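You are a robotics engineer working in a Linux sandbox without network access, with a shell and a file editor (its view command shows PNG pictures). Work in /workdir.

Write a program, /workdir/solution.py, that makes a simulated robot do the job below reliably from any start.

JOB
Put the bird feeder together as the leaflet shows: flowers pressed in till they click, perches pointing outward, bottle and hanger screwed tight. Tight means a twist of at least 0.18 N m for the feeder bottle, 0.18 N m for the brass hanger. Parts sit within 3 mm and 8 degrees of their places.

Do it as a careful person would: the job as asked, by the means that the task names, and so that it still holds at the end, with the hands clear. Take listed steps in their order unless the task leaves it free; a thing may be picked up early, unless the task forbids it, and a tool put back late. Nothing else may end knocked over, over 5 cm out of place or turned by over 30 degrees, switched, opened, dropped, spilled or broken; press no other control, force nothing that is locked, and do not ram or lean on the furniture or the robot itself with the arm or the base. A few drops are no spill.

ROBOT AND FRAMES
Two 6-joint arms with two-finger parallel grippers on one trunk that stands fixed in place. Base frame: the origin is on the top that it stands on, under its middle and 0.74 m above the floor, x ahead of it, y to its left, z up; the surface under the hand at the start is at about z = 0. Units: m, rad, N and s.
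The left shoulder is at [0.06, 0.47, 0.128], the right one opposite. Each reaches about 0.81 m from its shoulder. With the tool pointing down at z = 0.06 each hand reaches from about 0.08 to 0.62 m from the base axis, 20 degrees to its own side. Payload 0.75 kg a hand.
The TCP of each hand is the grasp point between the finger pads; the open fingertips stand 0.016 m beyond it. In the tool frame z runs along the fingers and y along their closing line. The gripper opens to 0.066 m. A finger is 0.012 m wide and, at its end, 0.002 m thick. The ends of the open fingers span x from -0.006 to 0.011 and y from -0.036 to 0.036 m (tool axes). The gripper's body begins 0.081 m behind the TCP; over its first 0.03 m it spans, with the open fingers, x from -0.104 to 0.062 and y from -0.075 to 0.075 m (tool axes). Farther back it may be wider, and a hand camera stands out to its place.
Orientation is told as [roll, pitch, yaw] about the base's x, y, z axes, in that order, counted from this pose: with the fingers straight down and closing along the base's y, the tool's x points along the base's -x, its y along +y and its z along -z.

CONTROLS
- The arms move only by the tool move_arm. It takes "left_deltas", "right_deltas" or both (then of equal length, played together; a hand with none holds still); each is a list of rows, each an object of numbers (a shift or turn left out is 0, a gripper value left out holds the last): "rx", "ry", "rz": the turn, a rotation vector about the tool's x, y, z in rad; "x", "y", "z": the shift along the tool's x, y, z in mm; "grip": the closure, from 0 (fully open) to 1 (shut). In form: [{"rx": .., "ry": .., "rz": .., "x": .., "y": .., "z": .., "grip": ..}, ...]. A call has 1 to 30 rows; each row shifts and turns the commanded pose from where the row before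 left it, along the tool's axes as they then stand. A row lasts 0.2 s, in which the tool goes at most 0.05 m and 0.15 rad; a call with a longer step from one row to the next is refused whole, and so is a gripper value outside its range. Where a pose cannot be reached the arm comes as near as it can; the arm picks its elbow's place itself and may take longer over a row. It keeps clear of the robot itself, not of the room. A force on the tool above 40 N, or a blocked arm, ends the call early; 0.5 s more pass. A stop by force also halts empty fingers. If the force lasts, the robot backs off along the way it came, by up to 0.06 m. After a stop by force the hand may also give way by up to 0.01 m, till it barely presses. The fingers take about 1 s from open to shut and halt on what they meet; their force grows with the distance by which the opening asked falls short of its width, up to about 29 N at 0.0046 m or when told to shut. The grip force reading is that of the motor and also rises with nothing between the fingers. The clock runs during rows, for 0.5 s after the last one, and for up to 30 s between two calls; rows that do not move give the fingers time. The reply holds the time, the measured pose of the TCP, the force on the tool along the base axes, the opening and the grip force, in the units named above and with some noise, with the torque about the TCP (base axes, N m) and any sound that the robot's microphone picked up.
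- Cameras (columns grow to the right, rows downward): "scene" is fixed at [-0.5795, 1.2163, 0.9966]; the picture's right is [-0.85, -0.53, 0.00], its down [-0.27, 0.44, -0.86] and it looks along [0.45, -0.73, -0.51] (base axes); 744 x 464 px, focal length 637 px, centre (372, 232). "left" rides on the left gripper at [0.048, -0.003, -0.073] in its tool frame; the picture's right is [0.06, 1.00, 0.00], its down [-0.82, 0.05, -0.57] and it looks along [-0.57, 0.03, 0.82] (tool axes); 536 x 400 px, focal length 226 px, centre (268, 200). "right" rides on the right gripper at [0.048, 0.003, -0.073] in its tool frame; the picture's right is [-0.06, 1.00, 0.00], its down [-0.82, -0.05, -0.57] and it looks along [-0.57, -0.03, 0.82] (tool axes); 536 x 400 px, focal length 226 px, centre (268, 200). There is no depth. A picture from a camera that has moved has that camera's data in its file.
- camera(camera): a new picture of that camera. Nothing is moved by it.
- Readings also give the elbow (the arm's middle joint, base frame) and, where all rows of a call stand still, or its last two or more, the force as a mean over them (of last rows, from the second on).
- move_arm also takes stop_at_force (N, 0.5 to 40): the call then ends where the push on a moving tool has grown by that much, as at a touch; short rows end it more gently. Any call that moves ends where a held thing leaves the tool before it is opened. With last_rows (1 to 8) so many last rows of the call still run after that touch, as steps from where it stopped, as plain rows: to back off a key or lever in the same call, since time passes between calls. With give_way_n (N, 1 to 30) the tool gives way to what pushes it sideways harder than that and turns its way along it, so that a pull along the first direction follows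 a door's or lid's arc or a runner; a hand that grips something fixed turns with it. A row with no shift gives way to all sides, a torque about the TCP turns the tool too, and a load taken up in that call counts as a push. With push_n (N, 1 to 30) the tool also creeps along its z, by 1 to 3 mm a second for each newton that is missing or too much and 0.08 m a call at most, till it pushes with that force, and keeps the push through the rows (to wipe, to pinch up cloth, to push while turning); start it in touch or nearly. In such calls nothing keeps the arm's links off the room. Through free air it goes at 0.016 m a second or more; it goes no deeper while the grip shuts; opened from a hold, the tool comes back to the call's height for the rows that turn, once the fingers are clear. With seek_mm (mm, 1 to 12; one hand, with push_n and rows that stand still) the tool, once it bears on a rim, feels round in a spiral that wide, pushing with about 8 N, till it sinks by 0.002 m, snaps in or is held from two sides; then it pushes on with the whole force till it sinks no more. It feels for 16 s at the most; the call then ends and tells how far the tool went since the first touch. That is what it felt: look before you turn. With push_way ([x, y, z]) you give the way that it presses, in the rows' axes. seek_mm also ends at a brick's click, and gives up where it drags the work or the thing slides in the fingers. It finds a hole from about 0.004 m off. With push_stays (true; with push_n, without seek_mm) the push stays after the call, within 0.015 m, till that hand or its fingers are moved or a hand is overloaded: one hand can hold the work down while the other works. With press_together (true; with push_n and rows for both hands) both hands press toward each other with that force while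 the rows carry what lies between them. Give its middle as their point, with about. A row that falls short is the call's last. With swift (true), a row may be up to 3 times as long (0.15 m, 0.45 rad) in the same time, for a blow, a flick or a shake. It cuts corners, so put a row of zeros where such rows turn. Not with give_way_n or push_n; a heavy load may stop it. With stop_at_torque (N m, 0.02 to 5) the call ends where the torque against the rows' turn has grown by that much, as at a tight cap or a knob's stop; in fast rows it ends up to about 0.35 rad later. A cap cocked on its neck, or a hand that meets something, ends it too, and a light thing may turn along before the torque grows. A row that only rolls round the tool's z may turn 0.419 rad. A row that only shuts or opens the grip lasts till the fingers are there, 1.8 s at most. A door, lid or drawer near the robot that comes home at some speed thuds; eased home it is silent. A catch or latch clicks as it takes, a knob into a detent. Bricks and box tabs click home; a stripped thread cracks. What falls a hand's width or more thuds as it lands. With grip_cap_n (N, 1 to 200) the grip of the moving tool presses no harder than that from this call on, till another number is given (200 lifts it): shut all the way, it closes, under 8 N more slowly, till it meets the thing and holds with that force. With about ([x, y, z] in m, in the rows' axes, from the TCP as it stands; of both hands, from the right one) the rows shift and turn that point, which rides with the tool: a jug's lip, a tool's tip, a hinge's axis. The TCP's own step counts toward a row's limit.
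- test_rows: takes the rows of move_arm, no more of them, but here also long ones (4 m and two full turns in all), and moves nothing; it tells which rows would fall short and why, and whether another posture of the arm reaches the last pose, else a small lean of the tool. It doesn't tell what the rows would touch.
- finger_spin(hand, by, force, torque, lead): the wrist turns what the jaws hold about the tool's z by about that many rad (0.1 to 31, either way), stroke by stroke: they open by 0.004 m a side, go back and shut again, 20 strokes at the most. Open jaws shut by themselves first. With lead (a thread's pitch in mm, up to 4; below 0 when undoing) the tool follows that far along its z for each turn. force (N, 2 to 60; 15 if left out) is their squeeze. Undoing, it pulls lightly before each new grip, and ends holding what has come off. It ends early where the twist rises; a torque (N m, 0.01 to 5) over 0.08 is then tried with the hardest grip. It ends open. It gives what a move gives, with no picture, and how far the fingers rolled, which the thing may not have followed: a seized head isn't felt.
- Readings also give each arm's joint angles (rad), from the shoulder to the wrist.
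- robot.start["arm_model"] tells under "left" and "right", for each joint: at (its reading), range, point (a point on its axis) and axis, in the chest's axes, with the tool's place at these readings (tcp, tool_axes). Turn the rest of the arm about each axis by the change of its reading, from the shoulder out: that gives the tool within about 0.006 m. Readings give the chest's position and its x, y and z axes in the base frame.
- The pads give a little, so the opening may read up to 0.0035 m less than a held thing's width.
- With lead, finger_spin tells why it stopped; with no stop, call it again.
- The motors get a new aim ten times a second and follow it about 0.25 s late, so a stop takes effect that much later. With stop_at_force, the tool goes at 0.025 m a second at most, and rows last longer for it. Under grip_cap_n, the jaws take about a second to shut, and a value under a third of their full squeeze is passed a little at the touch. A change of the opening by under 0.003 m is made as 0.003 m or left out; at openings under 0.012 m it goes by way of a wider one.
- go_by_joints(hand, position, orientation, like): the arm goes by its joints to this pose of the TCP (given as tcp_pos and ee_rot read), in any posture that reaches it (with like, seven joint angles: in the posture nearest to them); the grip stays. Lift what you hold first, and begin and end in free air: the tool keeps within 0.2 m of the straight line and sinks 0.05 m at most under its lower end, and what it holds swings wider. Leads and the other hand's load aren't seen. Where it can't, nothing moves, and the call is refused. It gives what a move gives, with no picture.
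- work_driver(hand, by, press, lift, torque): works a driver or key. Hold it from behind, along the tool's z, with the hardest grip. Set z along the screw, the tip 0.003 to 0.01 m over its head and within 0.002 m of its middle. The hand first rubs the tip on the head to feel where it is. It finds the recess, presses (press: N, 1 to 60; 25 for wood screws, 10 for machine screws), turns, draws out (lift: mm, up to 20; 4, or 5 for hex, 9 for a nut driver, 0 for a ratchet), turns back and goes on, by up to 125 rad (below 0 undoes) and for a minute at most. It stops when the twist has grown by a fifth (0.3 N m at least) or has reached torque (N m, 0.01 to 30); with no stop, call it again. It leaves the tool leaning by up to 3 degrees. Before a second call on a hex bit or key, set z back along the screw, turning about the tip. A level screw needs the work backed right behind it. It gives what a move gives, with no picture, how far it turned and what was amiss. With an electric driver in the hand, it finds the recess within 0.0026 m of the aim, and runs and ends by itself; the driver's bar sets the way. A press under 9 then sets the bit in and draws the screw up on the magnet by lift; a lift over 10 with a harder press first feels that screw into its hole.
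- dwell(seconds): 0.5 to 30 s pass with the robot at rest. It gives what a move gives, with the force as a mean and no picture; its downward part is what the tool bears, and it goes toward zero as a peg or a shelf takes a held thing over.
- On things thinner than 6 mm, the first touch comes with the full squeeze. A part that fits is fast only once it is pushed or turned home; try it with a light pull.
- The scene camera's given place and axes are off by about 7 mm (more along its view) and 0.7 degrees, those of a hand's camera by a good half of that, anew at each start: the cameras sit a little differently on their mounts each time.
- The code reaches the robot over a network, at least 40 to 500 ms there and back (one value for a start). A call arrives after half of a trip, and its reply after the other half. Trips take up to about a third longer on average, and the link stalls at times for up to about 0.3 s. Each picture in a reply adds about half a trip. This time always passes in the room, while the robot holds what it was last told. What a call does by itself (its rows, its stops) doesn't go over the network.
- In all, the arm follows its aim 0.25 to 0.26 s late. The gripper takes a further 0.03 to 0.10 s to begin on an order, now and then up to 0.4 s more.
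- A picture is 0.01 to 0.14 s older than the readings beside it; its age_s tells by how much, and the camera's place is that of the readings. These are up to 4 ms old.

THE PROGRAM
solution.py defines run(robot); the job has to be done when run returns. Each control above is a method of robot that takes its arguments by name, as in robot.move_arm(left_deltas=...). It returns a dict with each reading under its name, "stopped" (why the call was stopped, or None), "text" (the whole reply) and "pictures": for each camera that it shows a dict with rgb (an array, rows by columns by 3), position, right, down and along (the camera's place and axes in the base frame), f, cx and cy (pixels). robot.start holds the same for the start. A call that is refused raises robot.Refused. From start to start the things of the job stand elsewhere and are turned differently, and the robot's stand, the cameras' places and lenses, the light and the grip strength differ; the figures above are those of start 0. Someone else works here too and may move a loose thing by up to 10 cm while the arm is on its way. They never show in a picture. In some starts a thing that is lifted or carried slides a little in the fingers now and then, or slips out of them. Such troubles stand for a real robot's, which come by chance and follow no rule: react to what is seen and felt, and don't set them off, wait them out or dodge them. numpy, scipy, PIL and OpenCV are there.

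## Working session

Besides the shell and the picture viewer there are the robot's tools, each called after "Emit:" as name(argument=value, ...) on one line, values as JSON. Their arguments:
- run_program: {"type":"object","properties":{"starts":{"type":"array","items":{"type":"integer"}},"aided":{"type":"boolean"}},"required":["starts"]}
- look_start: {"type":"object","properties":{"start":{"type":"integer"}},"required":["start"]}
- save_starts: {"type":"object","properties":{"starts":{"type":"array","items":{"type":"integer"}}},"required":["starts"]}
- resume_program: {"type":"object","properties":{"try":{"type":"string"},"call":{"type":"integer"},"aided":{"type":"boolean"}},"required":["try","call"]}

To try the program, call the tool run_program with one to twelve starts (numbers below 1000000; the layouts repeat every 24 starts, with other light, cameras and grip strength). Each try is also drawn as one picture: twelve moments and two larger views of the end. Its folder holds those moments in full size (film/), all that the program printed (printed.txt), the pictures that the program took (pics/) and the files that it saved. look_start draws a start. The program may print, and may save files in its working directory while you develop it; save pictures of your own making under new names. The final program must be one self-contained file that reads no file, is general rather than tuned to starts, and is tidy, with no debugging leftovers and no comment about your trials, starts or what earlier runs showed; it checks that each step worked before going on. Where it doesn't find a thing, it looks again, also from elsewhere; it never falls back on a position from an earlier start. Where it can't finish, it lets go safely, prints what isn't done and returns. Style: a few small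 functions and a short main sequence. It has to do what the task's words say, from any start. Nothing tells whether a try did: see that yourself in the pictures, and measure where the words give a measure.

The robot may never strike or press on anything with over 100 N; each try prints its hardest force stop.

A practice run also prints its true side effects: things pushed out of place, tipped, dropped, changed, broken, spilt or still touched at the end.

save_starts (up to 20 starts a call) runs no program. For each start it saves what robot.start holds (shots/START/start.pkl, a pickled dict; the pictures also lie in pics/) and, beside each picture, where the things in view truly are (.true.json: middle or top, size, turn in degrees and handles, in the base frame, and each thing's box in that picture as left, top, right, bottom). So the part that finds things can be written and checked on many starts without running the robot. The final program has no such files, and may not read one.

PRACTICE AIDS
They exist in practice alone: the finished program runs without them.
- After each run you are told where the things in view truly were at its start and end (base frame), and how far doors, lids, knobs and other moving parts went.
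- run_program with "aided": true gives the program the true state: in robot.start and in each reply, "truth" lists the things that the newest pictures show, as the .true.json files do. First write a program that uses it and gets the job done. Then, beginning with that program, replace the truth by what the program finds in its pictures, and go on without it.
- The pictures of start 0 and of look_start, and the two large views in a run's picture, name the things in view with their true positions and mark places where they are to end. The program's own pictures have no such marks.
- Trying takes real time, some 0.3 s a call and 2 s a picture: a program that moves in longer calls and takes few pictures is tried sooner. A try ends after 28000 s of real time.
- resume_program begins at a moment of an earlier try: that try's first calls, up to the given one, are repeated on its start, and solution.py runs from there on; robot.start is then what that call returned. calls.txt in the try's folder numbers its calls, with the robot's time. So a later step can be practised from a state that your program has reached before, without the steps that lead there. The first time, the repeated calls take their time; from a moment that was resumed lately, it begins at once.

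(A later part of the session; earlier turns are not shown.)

Emit:
run_program(starts=[38,40,41], aided=true)

```text
start 38: the program ran to its end; ended at 2215 s after 1080 calls; force stops 0; side effects: none; picture: runs/023_start38/film.png
truly, at the start (base frame, m): feeder dish middle [0.412, 0.08, 0.022], turned 90.0 degrees; black perch middle [0.427, -0.281, 0.008], turned 10.0 degrees; black perch middle [0.151, -0.07, 0.008], turned 154.0 degrees; black perch middle [0.452, -0.073, 0.008], turned 144.0 degrees; black perch middle [0.309, -0.336, 0.008], turned 62.0 degrees; white seal middle [0.403, 0.219, 0.005], turned 76.0 degrees; green ant moat middle [0.196, 0.518, 0.011], turned -97.0 degrees; yellow flower middle [0.489, 0.325, 0.013], turned 161.0 degrees; yellow flower middle [0.239, 0.189, 0.013], turned -17.0 degrees; yellow flower middle [0.184, 0.398, 0.013], turned 133.0 degrees; yellow flower middle [0.426, 0.326, 0.013], turned -99.0 degrees; feeder bottle middle [0.343, 0.468, 0.029], turned 150.0 degrees; brass hanger middle [0.497, -0.233, 0.009], turned -81.0 degrees; perch holder middle [0.33, -0.135, 0.009], turned -90.0 degrees; flower holder middle [0.28, 0.31, 0.008], turned -90.0 degrees
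truly, at the end (base frame, m): feeder dish middle [0.301, 0.064, 0.022], turned -75.0 degrees; black perch middle [0.209, 0.04, 0.025], turned -165.0 degrees; black perch middle [0.277, 0.156, 0.025], turned 105.0 degrees; black perch middle [0.393, 0.088, 0.025], turned 15.0 degrees; black perch middle [0.326, -0.027, 0.025], turned -75.0 degrees; white seal middle [0.302, 0.064, 0.028], turned -133.0 degrees; green ant moat middle [0.302, 0.065, 0.169], turned 42.0 degrees; yellow flower middle [0.314, 0.016, 0.039], turned -18.0 degrees; yellow flower middle [0.289, 0.112, 0.039], turned -29.0 degrees; yellow flower middle [0.253, 0.051, 0.039], turned 44.0 degrees; yellow flower middle [0.35, 0.076, 0.039], turned -129.0 degrees; feeder bottle middle [0.301, 0.064, 0.111], turned 60.0 degrees; brass hanger middle [0.301, 0.064, 0.203], turned -109.0 degrees; flower holder middle [0.28, 0.31, 0.008], turned -90.0 degrees; perch holder middle [0.33, -0.135, 0.009], turned -90.0 degrees
Setback: the perch does not go down to its seat
Setback: the left arm is blocked on its way
Setback: the hanger could not be got into the right grip
Setback: the hanger could not be got into the right grip
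The feeder is put together.
calls 1080 pics 178 t 2214.5 cpu 154 MB 383

start 40: the program ran to its end; ended at 2613 s after 1444 calls; force stops 1, the hardest at 44 N; side effects: feeder moat is still touched; picture: runs/023_start40/film.png
truly, at the start (base frame, m): feeder dish middle [0.482, 0.116, 0.022], turned -112.0 degrees; black perch middle [0.166, 0.016, 0.008], turned -5.0 degrees; black perch middle [0.563, -0.165, 0.008], turned -6.0 degrees; black perch middle [0.387, -0.489, 0.008], turned -4.0 degrees; black perch middle [0.195, -0.079, 0.008], turned 67.0 degrees; white seal middle [0.142, 0.09, 0.005], turned 136.0 degrees; green ant moat middle [0.189, 0.425, 0.011], turned 76.0 degrees; yellow flower middle [0.407, -0.1, 0.013], turned -83.0 degrees; yellow flower middle [0.266, 0.394, 0.013], turned -158.0 degrees; yellow flower middle [0.484, 0.366, 0.013], turned -143.0 degrees; yellow flower middle [0.259, 0.036, 0.013], turned 40.0 degrees; feeder bottle middle [0.401, 0.459, 0.029], turned 6.0 degrees; brass hanger middle [0.287, -0.407, 0.009], turned 6.0 degrees; flower holder middle [0.28, 0.21, 0.008], turned -90.0 degrees; perch holder middle [0.33, -0.235, 0.009], turned -90.0 degrees; leaflet middle [0.726, -0.037, 0.133], turned -90.0 degrees
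truly, at the end (base frame, m): feeder dish middle [0.249, -0.04, 0.022], turned -168.0 degrees; black perch middle [0.269, -0.133, 0.025], turned -77.0 degrees; black perch middle [0.229, 0.052, 0.025], turned 103.0 degrees; green ant moat middle [0.181, 0.418, 0.028], turned 70.0 degrees; yellow flower middle [0.2, -0.05, 0.041], turned -65.0 degrees; feeder bottle middle [0.249, -0.04, 0.111], turned -44.0 degrees; brass hanger middle [0.287, -0.407, 0.009], turned 6.0 degrees; perch holder middle [0.33, -0.235, 0.009], turned -90.0 degrees; flower holder middle [0.28, 0.21, 0.008], turned -90.0 degrees
Setback: the flower is not where it was
Setback: the flower has turned in the fingers
Setback: the flower has turned in the fingers
Setback: the perch does not go down to its seat
Setback: the perch does not go down to its seat
Setback: the perch does not go down to its seat
Setback: the perch does not go down to its seat
Setback: the bottle was not gripped as meant
Setback: the moat does not go down to its seat
Stopped, as no moat is to be found: 1 x moat not fitted, 1 x hanger not fitted.
calls 1444 pics 218 t 2612.7 cpu 148 MB 434

start 41: the program ran to its end; ended at 1672 s after 789 calls; force stops 2, the hardest at 40 N; side effects: none; picture: runs/023_start41/film.png
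truly, at the start (base frame, m): feeder dish middle [0.354, 0.014, 0.022], turned -163.0 degrees; black perch middle [0.491, -0.233, 0.008], turned 168.0 degrees; black perch middle [0.367, -0.406, 0.008], turned 172.0 degrees; black perch middle [0.194, 0.077, 0.008], turned 107.0 degrees; black perch middle [0.109, -0.135, 0.008], turned 95.0 degrees; white seal middle [0.418, 0.357, 0.005], turned -96.0 degrees; green ant moat middle [0.191, 0.432, 0.011], turned -16.0 degrees; yellow flower middle [0.393, 0.158, 0.013], turned 12.0 degrees; yellow flower middle [0.504, -0.063, 0.013], turned -9.0 degrees; yellow flower middle [0.222, 0.362, 0.013], turned 110.0 degrees; yellow flower middle [0.498, 0.242, 0.013], turned -55.0 degrees; feeder bottle middle [0.531, 0.365, 0.029], turned -71.0 degrees; brass hanger middle [0.099, -0.038, 0.009], turned -83.0 degrees; perch holder middle [0.33, -0.235, 0.009], turned -90.0 degrees; flower holder middle [0.28, 0.21, 0.008], turned -90.0 degrees
truly, at the end (base frame, m): feeder dish middle [0.254, 0.015, 0.022], turned 10.0 degrees; black perch middle [0.271, -0.078, 0.025], turned -80.0 degrees; black perch middle [0.348, 0.032, 0.025], turned 10.0 degrees; black perch middle [0.238, 0.109, 0.025], turned 100.0 degrees; black perch middle [0.161, -0.002, 0.025], turned -170.0 degrees; white seal middle [0.255, 0.016, 0.028], turned -71.0 degrees; green ant moat middle [0.204, 0.427, 0.027], turned -105.0 degrees; yellow flower middle [0.303, 0.024, 0.039], turned 126.0 degrees; yellow flower middle [0.205, 0.006, 0.039], turned -6.0 degrees; yellow flower middle [0.245, 0.064, 0.039], turned 59.0 degrees; yellow flower middle [0.263, -0.034, 0.039], turned -122.0 degrees; feeder bottle middle [0.254, 0.015, 0.111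], turned 143.0 degrees; brass hanger middle [0.099, -0.038, 0.009], turned -83.0 degrees; perch holder middle [0.33, -0.235, 0.009], turned -90.0 degrees; flower holder middle [0.28, 0.21, 0.008], turned -90.0 degrees
Setback: the dish is not where it was
Stopped, as no moat is to be found: 1 x moat not fitted, 1 x hanger not fitted.
calls 789 pics 152 t 1672.1 cpu 105 MB 340
```

```bash
cd /workdir; cat runs/023_start41/out.txt | cut -c1-200 | grep -v "stroke \["
```

```text
#57 site [250. -20.   0.] ['perch']
#59 plan perch [194.73  78.37   7.67] 27 left tilts 18 18 0 [150.62 111.17   1.87]
#67 pick perch left miss [-0.45  0.33 -0.23] q 0.66 open 0.0147 32.7
#70 held perch [ 0.5  -0.43  0.66] [0.01 0.43 0.01] q 0.78 122 127 open 0.0147
#72 put [-0.52 -0.79 -1.56] [-0.9, 0.8, -0.2]
#74 site [250.  20.   0.] []
#77 plan dish [355.1   13.83  21.94] 0 left tilts 15 15 7 [250.  20.   0.]
#86 pick dish left miss [0.56 0.7  1.05] q 0.85 open 0.0311 32.8
#90 held dish [-0.04 -0.46  0.21] [-0.3  -0.3  -0.02] q 0.77 322 319 open 0.0311
#92 put [-1.45  1.34 -0.27] [1.9, -2.6, 3.4]
#94 site [250.  20.   0.] []
#97 CHECKPOINT flower0 97
#99 plan flower [221.96 360.41  12.94] 0 left tilts 15 15 3 [227.15  63.09  26.52]
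#106 pick flower left miss [-1.85 -0.31 -0.31] q 0.57 open 0.0262 33.6
#109 held flower [ 0.35 -0.34  0.43] [ 0.02  0.08 -0.06] q 0.53 47 52 open 0.0262
#109 dish [0.29 0.52 0.04] [0.03 0.07 0.01] 0.77 230
#113 lined [0.5  0.41 0.14]
#118 lower [1.01 0.46 6.58] [0.4, -3.2, 12.9]
#119    TEXT move_arm heard: snap
#119 bear 16 [ 0.19 -0.2  -0.67] [0.8, -4.1, 15.6]
#123 in place flower [ 0.43 -0.1   0.51] [0.07 0.33 0.15] 0.55 51 colour 0.92 dish 0.73
#123 CHECKPOINT flower1 123
#126 plan flower [392.95 157.24  12.85] 0 left tilts 15 14 2 [295.35  44.17  26.96]
#133 pick flower left miss [-1.01  0.65 -1.16] q 0.55 open 0.0262 32.9
#137 held flower [ 0.28 -0.31  2.57] [-0.03  0.03 -0.08] q 0.56 49 50 open 0.0262
#137 dish [-0.2  -0.54 -0.21] [ 0.11 -0.33 -0.12] 0.79 268
#143 lined [ 0.34 -0.32  0.46]
#153 lower [-2.19 -0.84  3.26] [-0.8, 1.1, 16.1]
#154    TEXT move_arm heard: snap
#154 bear 16 [ 0.44 -0.3  -1.21] [5.6, -9.4, 15.3]
#158 in place flower [0.25 0.03 1.03] [-0.01  0.2   0.06] 0.53 49 colour 0.93 dish 0.73
#158 CHECKPOINT flower2 158
#166 plan flower [505.3  187.35  13.17] 180 left tilts 45 50 None [408.77 269.22  12.53]
#172 pick flower left miss [-1.06  0.68  0.08] q 0.47 open 0.0262 33.0
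#176 held flower [-0.16 -0.57  2.98] [0.01 0.   0.03] q 0.5 31 32 open 0.0262
#178 put [ 0.11 -1.05 -0.99] [-2.3, 2.2, 0.0]
#183 plan flower [404.42 272.61   9.83] 56 left tilts 26 30 1 [277.45 -23.83  26.28]
#192 pick flower left miss [ 1.2   0.9  -0.77] q 0.62 open 0.0266 33.6
#196 held flower [-0.42 -0.45 -1.16] [-0.01 -0.    0.05] q 0.57 47 49 open 0.0262
#196 dish [ 0.25 -0.11 -0.46] [ 0.19 -0.21  0.12] 0.75 184
#205 lined [ 0.97 -0.48 -4.1 ]
#210 lower [-0.95 -0.46  6.4 ] [-1.5, 1.8, 13.9]
#211 bear 16 [ 1.01 -0.93  3.58] [2.3, -6.8, 16.1]
#212    TEXT move_arm heard: snap
#212 bear 24 [ 2.97 -1.6  -0.39] [8.7, -29.2, 25.0]
#216 in place flower [ 1.3  -0.09  0.92] [-0.06  0.48 -0.06] 0.6 55 colour 0.88 dish 0.7
#216 CHECKPOINT flower3 216
#220 plan flower [504.57 -64.3   12.9 ] 0 right tilts 15 15 0 [208.86  -4.92  25.67]
#229 pick flower right miss [ 0.45 -1.11 -0.95] q 0.6 open 0.0266 32.7
#232 held flower [0.21 0.14 0.28] [-0.01  0.05 -0.04] q 0.53 43 47 open 0.0266
#232 dish [ 0.07 -0.38 -0.05] [ 0.23 -0.02 -0.42] 0.56 265
#235 lined [ 0.23 -0.47  0.16]
#242 lower [-1.13 -0.49  5.57] [0.1, -1.3, 14.4]
#243 bear 16 [ 0.29 -0.21  2.55] [2.9, 11.4, 17.6]
#244    TEXT move_arm heard: snap
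#244 bear 24 [ 2.03  0.41 -1.47] [6.3, 24.7, 27.1]
#248 in place flower [0.61 0.06 1.46] [-0.04  0.51  0.15] 0.59 52 colour 0.9 dish 0.58
#248 CHECKPOINT perch0 248
#251 plan perch [ 109.01 -134.13    7.61] 26 right tilts 26 1 0 [182.5  -19.47   9.55]
#258 pick perch right miss [-1.64  0.02 -0.45] q 0.66 open 0.0147 33.1
#262 held perch [0.32 0.33 1.32] [ 0.41 -1.35  0.09] q 0.59 50 57 open 0.0147
#262 dish [ 0.19 -0.33  0.25] [-0.43  0.61 -0.15] 0.6 138
#264 lined [-0.37 -0.11  0.33]
#270 lower [-0.82 -0.43 10.3 ] [0.7, 4.0, 16.2]
#273 held perch [-0.01  0.02  0.08] [ 0.02 -0.02  0.3 ] q 0.65 61 61 open 0.0147
#273 dish [-0.26  0.57 -0.22] [ 0.05  0.08 -0.82] 0.64 153
#274 lined [-0.27 -0.66 -1.01]
#278 lower [-0.48 -0.53 11.36] [1.0, 3.0, 10.5]
#281 held perch [-0.02 -0.04 -0.02] [ 0.06 -0.03 -0.28] q 0.65 62 63 open 0.0147
#281 dish [0.07 0.5  0.06] [ 0.03 -0.02 -0.37] 0.62 150
#290 lined [0.12 1.05 0.43]
#299 lower [0.27 0.29 0.98] [1.1, 4.8, 9.0]
#301 held perch [ 0.02 -0.14  0.03] [ 0.04 -0.03 -0.53] q 0.55 53 53 open 0.0147
#301 dish [ 0.21 -0.13  0.27] [-0.06 -0.01 -0.08] 0.56 121
#301 over [ 0.56 -0.48  0.77] [0.61 0.07 0.39]
#304 in place perch [ 0.48 -0.68  0.04] [0.07 1.88 0.26] 0.64 75 colour 0.76 dish 0.64
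#304 CHECKPOINT perch1 304
#309 plan perch [146.17 128.59   7.98] 27 left tilts 12 15 2 [213.33  90.31  10.05]
#318 pick perch left miss [-0.49 -0.31  0.11] q 0.69 open 0.0147 33.2
#321 held perch [ 0.16 -0.33  0.8 ] [-0.05  0.1   0.04] q 0.88 169 172 open 0.0147
#321 dish [ 0.41  2.33 -0.57] [-0.11 -0.67  0.49] 0.55 114
#323 lined [ 0.09 -0.47  0.52]
#328 lower [ 0.17 -1.22 11.97] [-1.8, 3.5, 11.5]
#331 held perch [ 0.01 -0.04 -0.22] [-0.04  0.04 -0.02] q 0.86 167 165 open 0.0147
#331 dish [ 0.03 -0.21  0.41] [-0.05 -0.    0.02] 0.57 119
#336 lined [-0.09  0.2   0.91]
#348 lower [ 0.61 -0.22  1.  ] [-2.3, 4.1, 16.5]
#350 held perch [-0.01  0.    0.28] [ 0.    0.06 -0.02] q 0.88 168 168 open 0.015
#350 dish [ 0.06  1.32 -0.4 ] [-0.    0.13 -0.04] 0.49 99
#350 over [ 1.07 -0.2   1.43] [-0.37 -0.99  0.11]
#353 in place perch [ 0.78  0.19 -0.86] [0.04 1.17 0.25] 0.78 129 colour 0.84 dish 0.55
#353 CHECKPOINT perch2 353
#357 plan perch [ 490.38 -233.44    8.52] 25 right tilts 25 0 0 [291.85 -52.31   9.77]
#367 pick perch right miss [-0.45 -0.24  0.87] q 0.72 open 0.0147 33.3
#371 held perch [0.16 0.09 1.17] [ 0.01 -0.02 -0.18] q 0.7 63 65 open 0.0147
#371 dish [-0.82 -2.09  1.27] [ 1.14 -0.04 -0.34] 0.66 147
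#374 lined [-0.27 -0.67 -0.48]
#380 lower [-1.54 -0.67  9.42] [-0.6, -1.6, 10.9]
#383 held perch [ 0.04 -0.04 -0.03] [ 0.01 -0.01 -0.13] q 0.71 63 63 open 0.0147
#383 dish [-0.02 -0.14 -0.4 ] [-0.   -0.01  0.06] 0.67 151
#389 lined [-0.47 -0.09  1.16]
#395 lower [-2.77 -0.23  9.88] [1.4, 2.5, 11.7]
#398 held perch [ 0.03  0.02 -0.04] [ 0.   -0.    0.04] q 0.71 63 63 open 0.0147
#398 dish [0.15 0.05 0.12] [0.09 0.03 0.07] 0.68 153
#407 lined [-0.6  -0.53  0.3 ]
#415 lower [ 2.57 -0.03  0.29] [1.3, -0.5, 5.1]
#417 held perch [0.68 0.11 1.02] [0.14 2.55 0.17] q 0.69 52 60 open 0.0147
#417 dish [-0.47 -0.6   0.09] [-0.32 -0.15 -0.27] 0.59 122
#417 over [ 1.21 -0.2  -0.34] [-0.04  1.77 -0.37]
#420 in place perch [ 0.39 -0.04 -1.01] [-0.1   2.52 -0.33] 0.65 77 colour 0.68 dish 0.63
#420 CHECKPOINT perch3 420
#423 plan perch [ 364.98 -405.33    8.61] 25 right tilts 10 15 0 [322.18  58.92  11.21]
#432 pick perch right miss [-1.34 -1.98 -0.22] q 0.71 open 0.0147 32.5
#436 held perch [0.5  0.31 0.96] [-0.09 -1.63  0.23] q 0.6 41 48 open 0.0147
#436 dish [ 0.27 -1.14 -0.05] [-0.92 -0.2  -0.8 ] 0.54 81
#445 lined [-1.62  1.24 -5.71]
#448 lower [-1.    1.84 10.66] [0.1, 1.2, 10.8]
#451 held perch [-0.01  0.05  0.07] [-0.   -0.01  0.06] q 0.62 50 50 open 0.0147
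#451 dish [0.04 0.28 0.09] [-0.02  0.02  0.33] 0.59 94
#458 lined [-0.15 -0.28 -0.96]
#466 lower [ 2.2  -0.07  0.82] [3.7, 6.7, 5.8]
#468 held perch [-0.    0.02  0.01] [-0.02 -0.01 -0.01] q 0.58 47 48 open 0.0147
#468 dish [-0.13 -0.04 -0.2 ] [-0.17 -0.08  0.42] 0.56 88
#468 over [ 2.5  -0.51  0.91] [-1.7  -0.58 -0.72]
#471 in place perch [ 0.3  -0.77 -0.2 ] [-0.24  2.84 -1.12] 0.64 70 colour 0.56 dish 0.63
#474 in place perch [ 0.37 -0.08 -0.19] [ 0.07  1.44 -0.09] 0.61 65 colour 0.72 dish 0.72
#474 in place perch [0.01 0.04 1.6 ] [-0.14 -0.01  0.49] 0.34 14 colour 0.66 dish 0.71
#478 in place perch [ 0.58  0.09 -1.34] [-0.69  0.68 -0.16] 0.75 78 colour 0.84 dish 0.67
#478 in place perch [ 0.28 -0.27 -0.03] [ 0.15  1.04 -0.08] 0.71 58 colour 0.49 dish 0.71
#478 in place perch [ 0.05  0.53 -0.45] [-0.57  0.21 -0.98] 0.67 32 colour 0.51 dish 0.71
#478 CHECKPOINT seal0 478
#480 plan seal [417.89 356.28   7.57] 0 left tilts 0 0 0 [252.6   19.76  24.14]
#488 pick seal left miss [-0.06 -1.17 -1.95] q 0.8 open 0.0473 7.2
#492 held seal [ 0.28 -0.53 -0.01] [-0.04  0.03  0.02] q 0.82 202 201 open 0.0473
#492 dish [0.38 0.18 0.19] [-0.   -0.27  0.16] 0.59 271
#501 lined [ 0.4  -1.57  1.21]
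#514 lower [-0.07 -1.3   0.87] [0.2, -0.4, 10.1]
#516 held seal [ 0.11  0.02 -0.27] [0.01 0.04 1.4 ] q 0.52 129 126 open 0.0473
#516 dish [-0.17 -0.1  -0.21] [ 0.15  0.14 -0.14] 0.55 298
#516 over [-0.19 -0.38  0.89] [-0.76 -0.22 -1.26]
#519 in place seal [-0.23 -0.65  0.98] [-0.13 -1.07  1.68] 0.46 103 colour 0.67 dish 0.6
#519 CHECKPOINT bottle0 519
#522 plan bottle [530.25 364.5   29.79] 91 left tilts 31 60 None [490. 370.   0.]
#530 pick bottle left miss [ 0.19  0.04 -0.37] q 0.63 open 0.0567 33.0
#534 held bottle [ 0.36 -0.23 -0.68] [-0.02  0.33  0.02] q 0.73 298 297 open 0.0567
#536 put [1.84 1.53 1.44] [-5.7, 0.3, 1.7]
#540 plan bottle [488.24 371.39  77.7 ] 0 left tilts 0 0 0 [251.97  19.48  38.98]
#548 pick bottle left miss [ 0.69  0.67 -1.05] q 0.68 open 0.056 32.8
#552 held bottle [ 0.71 -0.58 -0.45] [ 0.19  0.71 -1.34] q 0.59 211 215 open 0.056
#552 dish [-0.19  0.24  0.48] [0.16 0.41 0.46] 0.65 167
#553 lined [ 0.29 -0.79  0.27]
#558 lower [-1.68 -1.74  8.65] [7.4, -14.2, 18.5]
#559 borne [251.75  18.63 152.56] q5 -2.831 F [1.6, -1.7, 13.1] twist -0.0 open 0.056 32.7 brace [0.3, 0.1, -0.2]
#561 first turn [252.3   17.74 149.44] q5 2.794 F [-3.8, 14.3, 4.6] twist 0.073 open 0.056 33.4 brace [0.9, -0.2, 0.4]
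#562 held bottle [ 0.09 -0.04 -0.73] [ 0.18  0.17 -0.55] q 0.62 224 226 open 0.056
#562 dish [0.07 1.02 0.04] [ 0.13 -0.47 -1.65] 0.67 169
#562 over [-2.17 -1.64  6.09] [-0.69  0.6  41.1 ]
#566 in place bottle [-0.55 -1.1  -0.42] [-0.53  0.31 -2.76] 0.5 127 colour 0.98 dish 0.57
#568 dish [-0.1   0.36  0.06] [0.01 0.04 0.08] 0.58 293
#574 regrip miss [ 0.92 -0.23  1.04]
#576 regripped [252.5   16.9  150.64] q5 -2.799 F [1.9, -8.4, 5.4] twist 0.012 open 0.0567 18.5 brace [-0.2, 0.2, 0.0]
#585 dish [ 0.34 -0.05 -0.47] [ 0.07  0.02 -0.34] 0.57 366
#589 regrip miss [-0.21 -0.01  0.69]
#591 regripped [251.61  17.06 146.18] q5 -2.803 F [-3.0, 8.8, -0.9] twist 0.031 open 0.0567 17.7 brace [-0.1, 0.6, -0.5]
#600 dish [ 0.15 -1.25  0.11] [ 0.04 -0.   -0.16] 0.55 364
#604 regrip miss [0.45 0.59 3.02]
#606 regripped [251.32  18.12 141.78] q5 -2.804 F [0.5, 1.4, 0.2] twist -0.04 open 0.0567 18.6 brace [0.1, -0.3, -0.3]
#615 in place perch [-0.15  0.36 -0.96] [-0.13  0.09  1.42] 0.6 10 colour 0.61 dish 0.63
#617 in place perch [ 0.56  0.1  -1.53] [0.39 0.91 0.71] 0.77 81 colour 0.84 dish 0.59
#617 in place perch [ 0.53 -0.15  0.92] [-0.27  0.26 -0.14] 0.18 6 colour 0.62 dish 0.63
#619 in place perch [ 0.65  0.05 -2.52] [0.21 0.93 0.23] 0.72 70 colour 0.83 dish 0.51
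#619 in place perch [ 0.46  0.31 -0.97] [0.08 1.5  1.39] 0.69 70 colour 0.62 dish 0.63
#619 in place perch [ 0.2   0.2  -1.72] [0.25 0.99 1.48] 0.72 64 colour 0.64 dish 0.63
#619 CHECKPOINT moat0 619
#621 plan moat [190.43 430.79  11.  ] 0 left tilts 15 15 0 [250.78  18.65 159.18]
#629 pick moat left miss [ 0.12 -1.06 -1.71] q 0.91 open 0.0522 12.3
#633 held moat [-1.52 -0.48  1.53] [ -0.23 -36.34  -0.64] q 0.79 81 231 open 0.0522
#633 dish [ 0.49 -0.04 -0.89] [ 0.1  -0.13 -0.08] 0.54 160
#642 lined [ 0.56 -1.07 -1.11]
#657 lower [-0.93 -4.34 10.28] [-1.4, 4.9, 7.3]
#659 held moat [ 0.07 -0.   -0.06] [ 0.03 -0.06  0.04] q 0.76 221 222 open 0.0522
#659 SETBACK the dish is not where it was
#662 held moat [0.92 0.01 4.54] [ -0.33 -18.33  -1.81] q 0.28 52 75 open 0.0522
#663 STOP move_arm stopped in row 9 (left hand): the force on the tool passed its limit at 40 N (the readings are from after the stop); the commanded pose is now the measured one
#664 STOP move_arm stopped in row 6 (left hand): the force on the tool passed its limit at 40 N (the readings are from after the stop); the commanded pose is now the measured one
#664 put [11.08 -2.08 26.05] [5.6, -2.4, 5.5]
#787 TROUBLE no moat is to be found
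```

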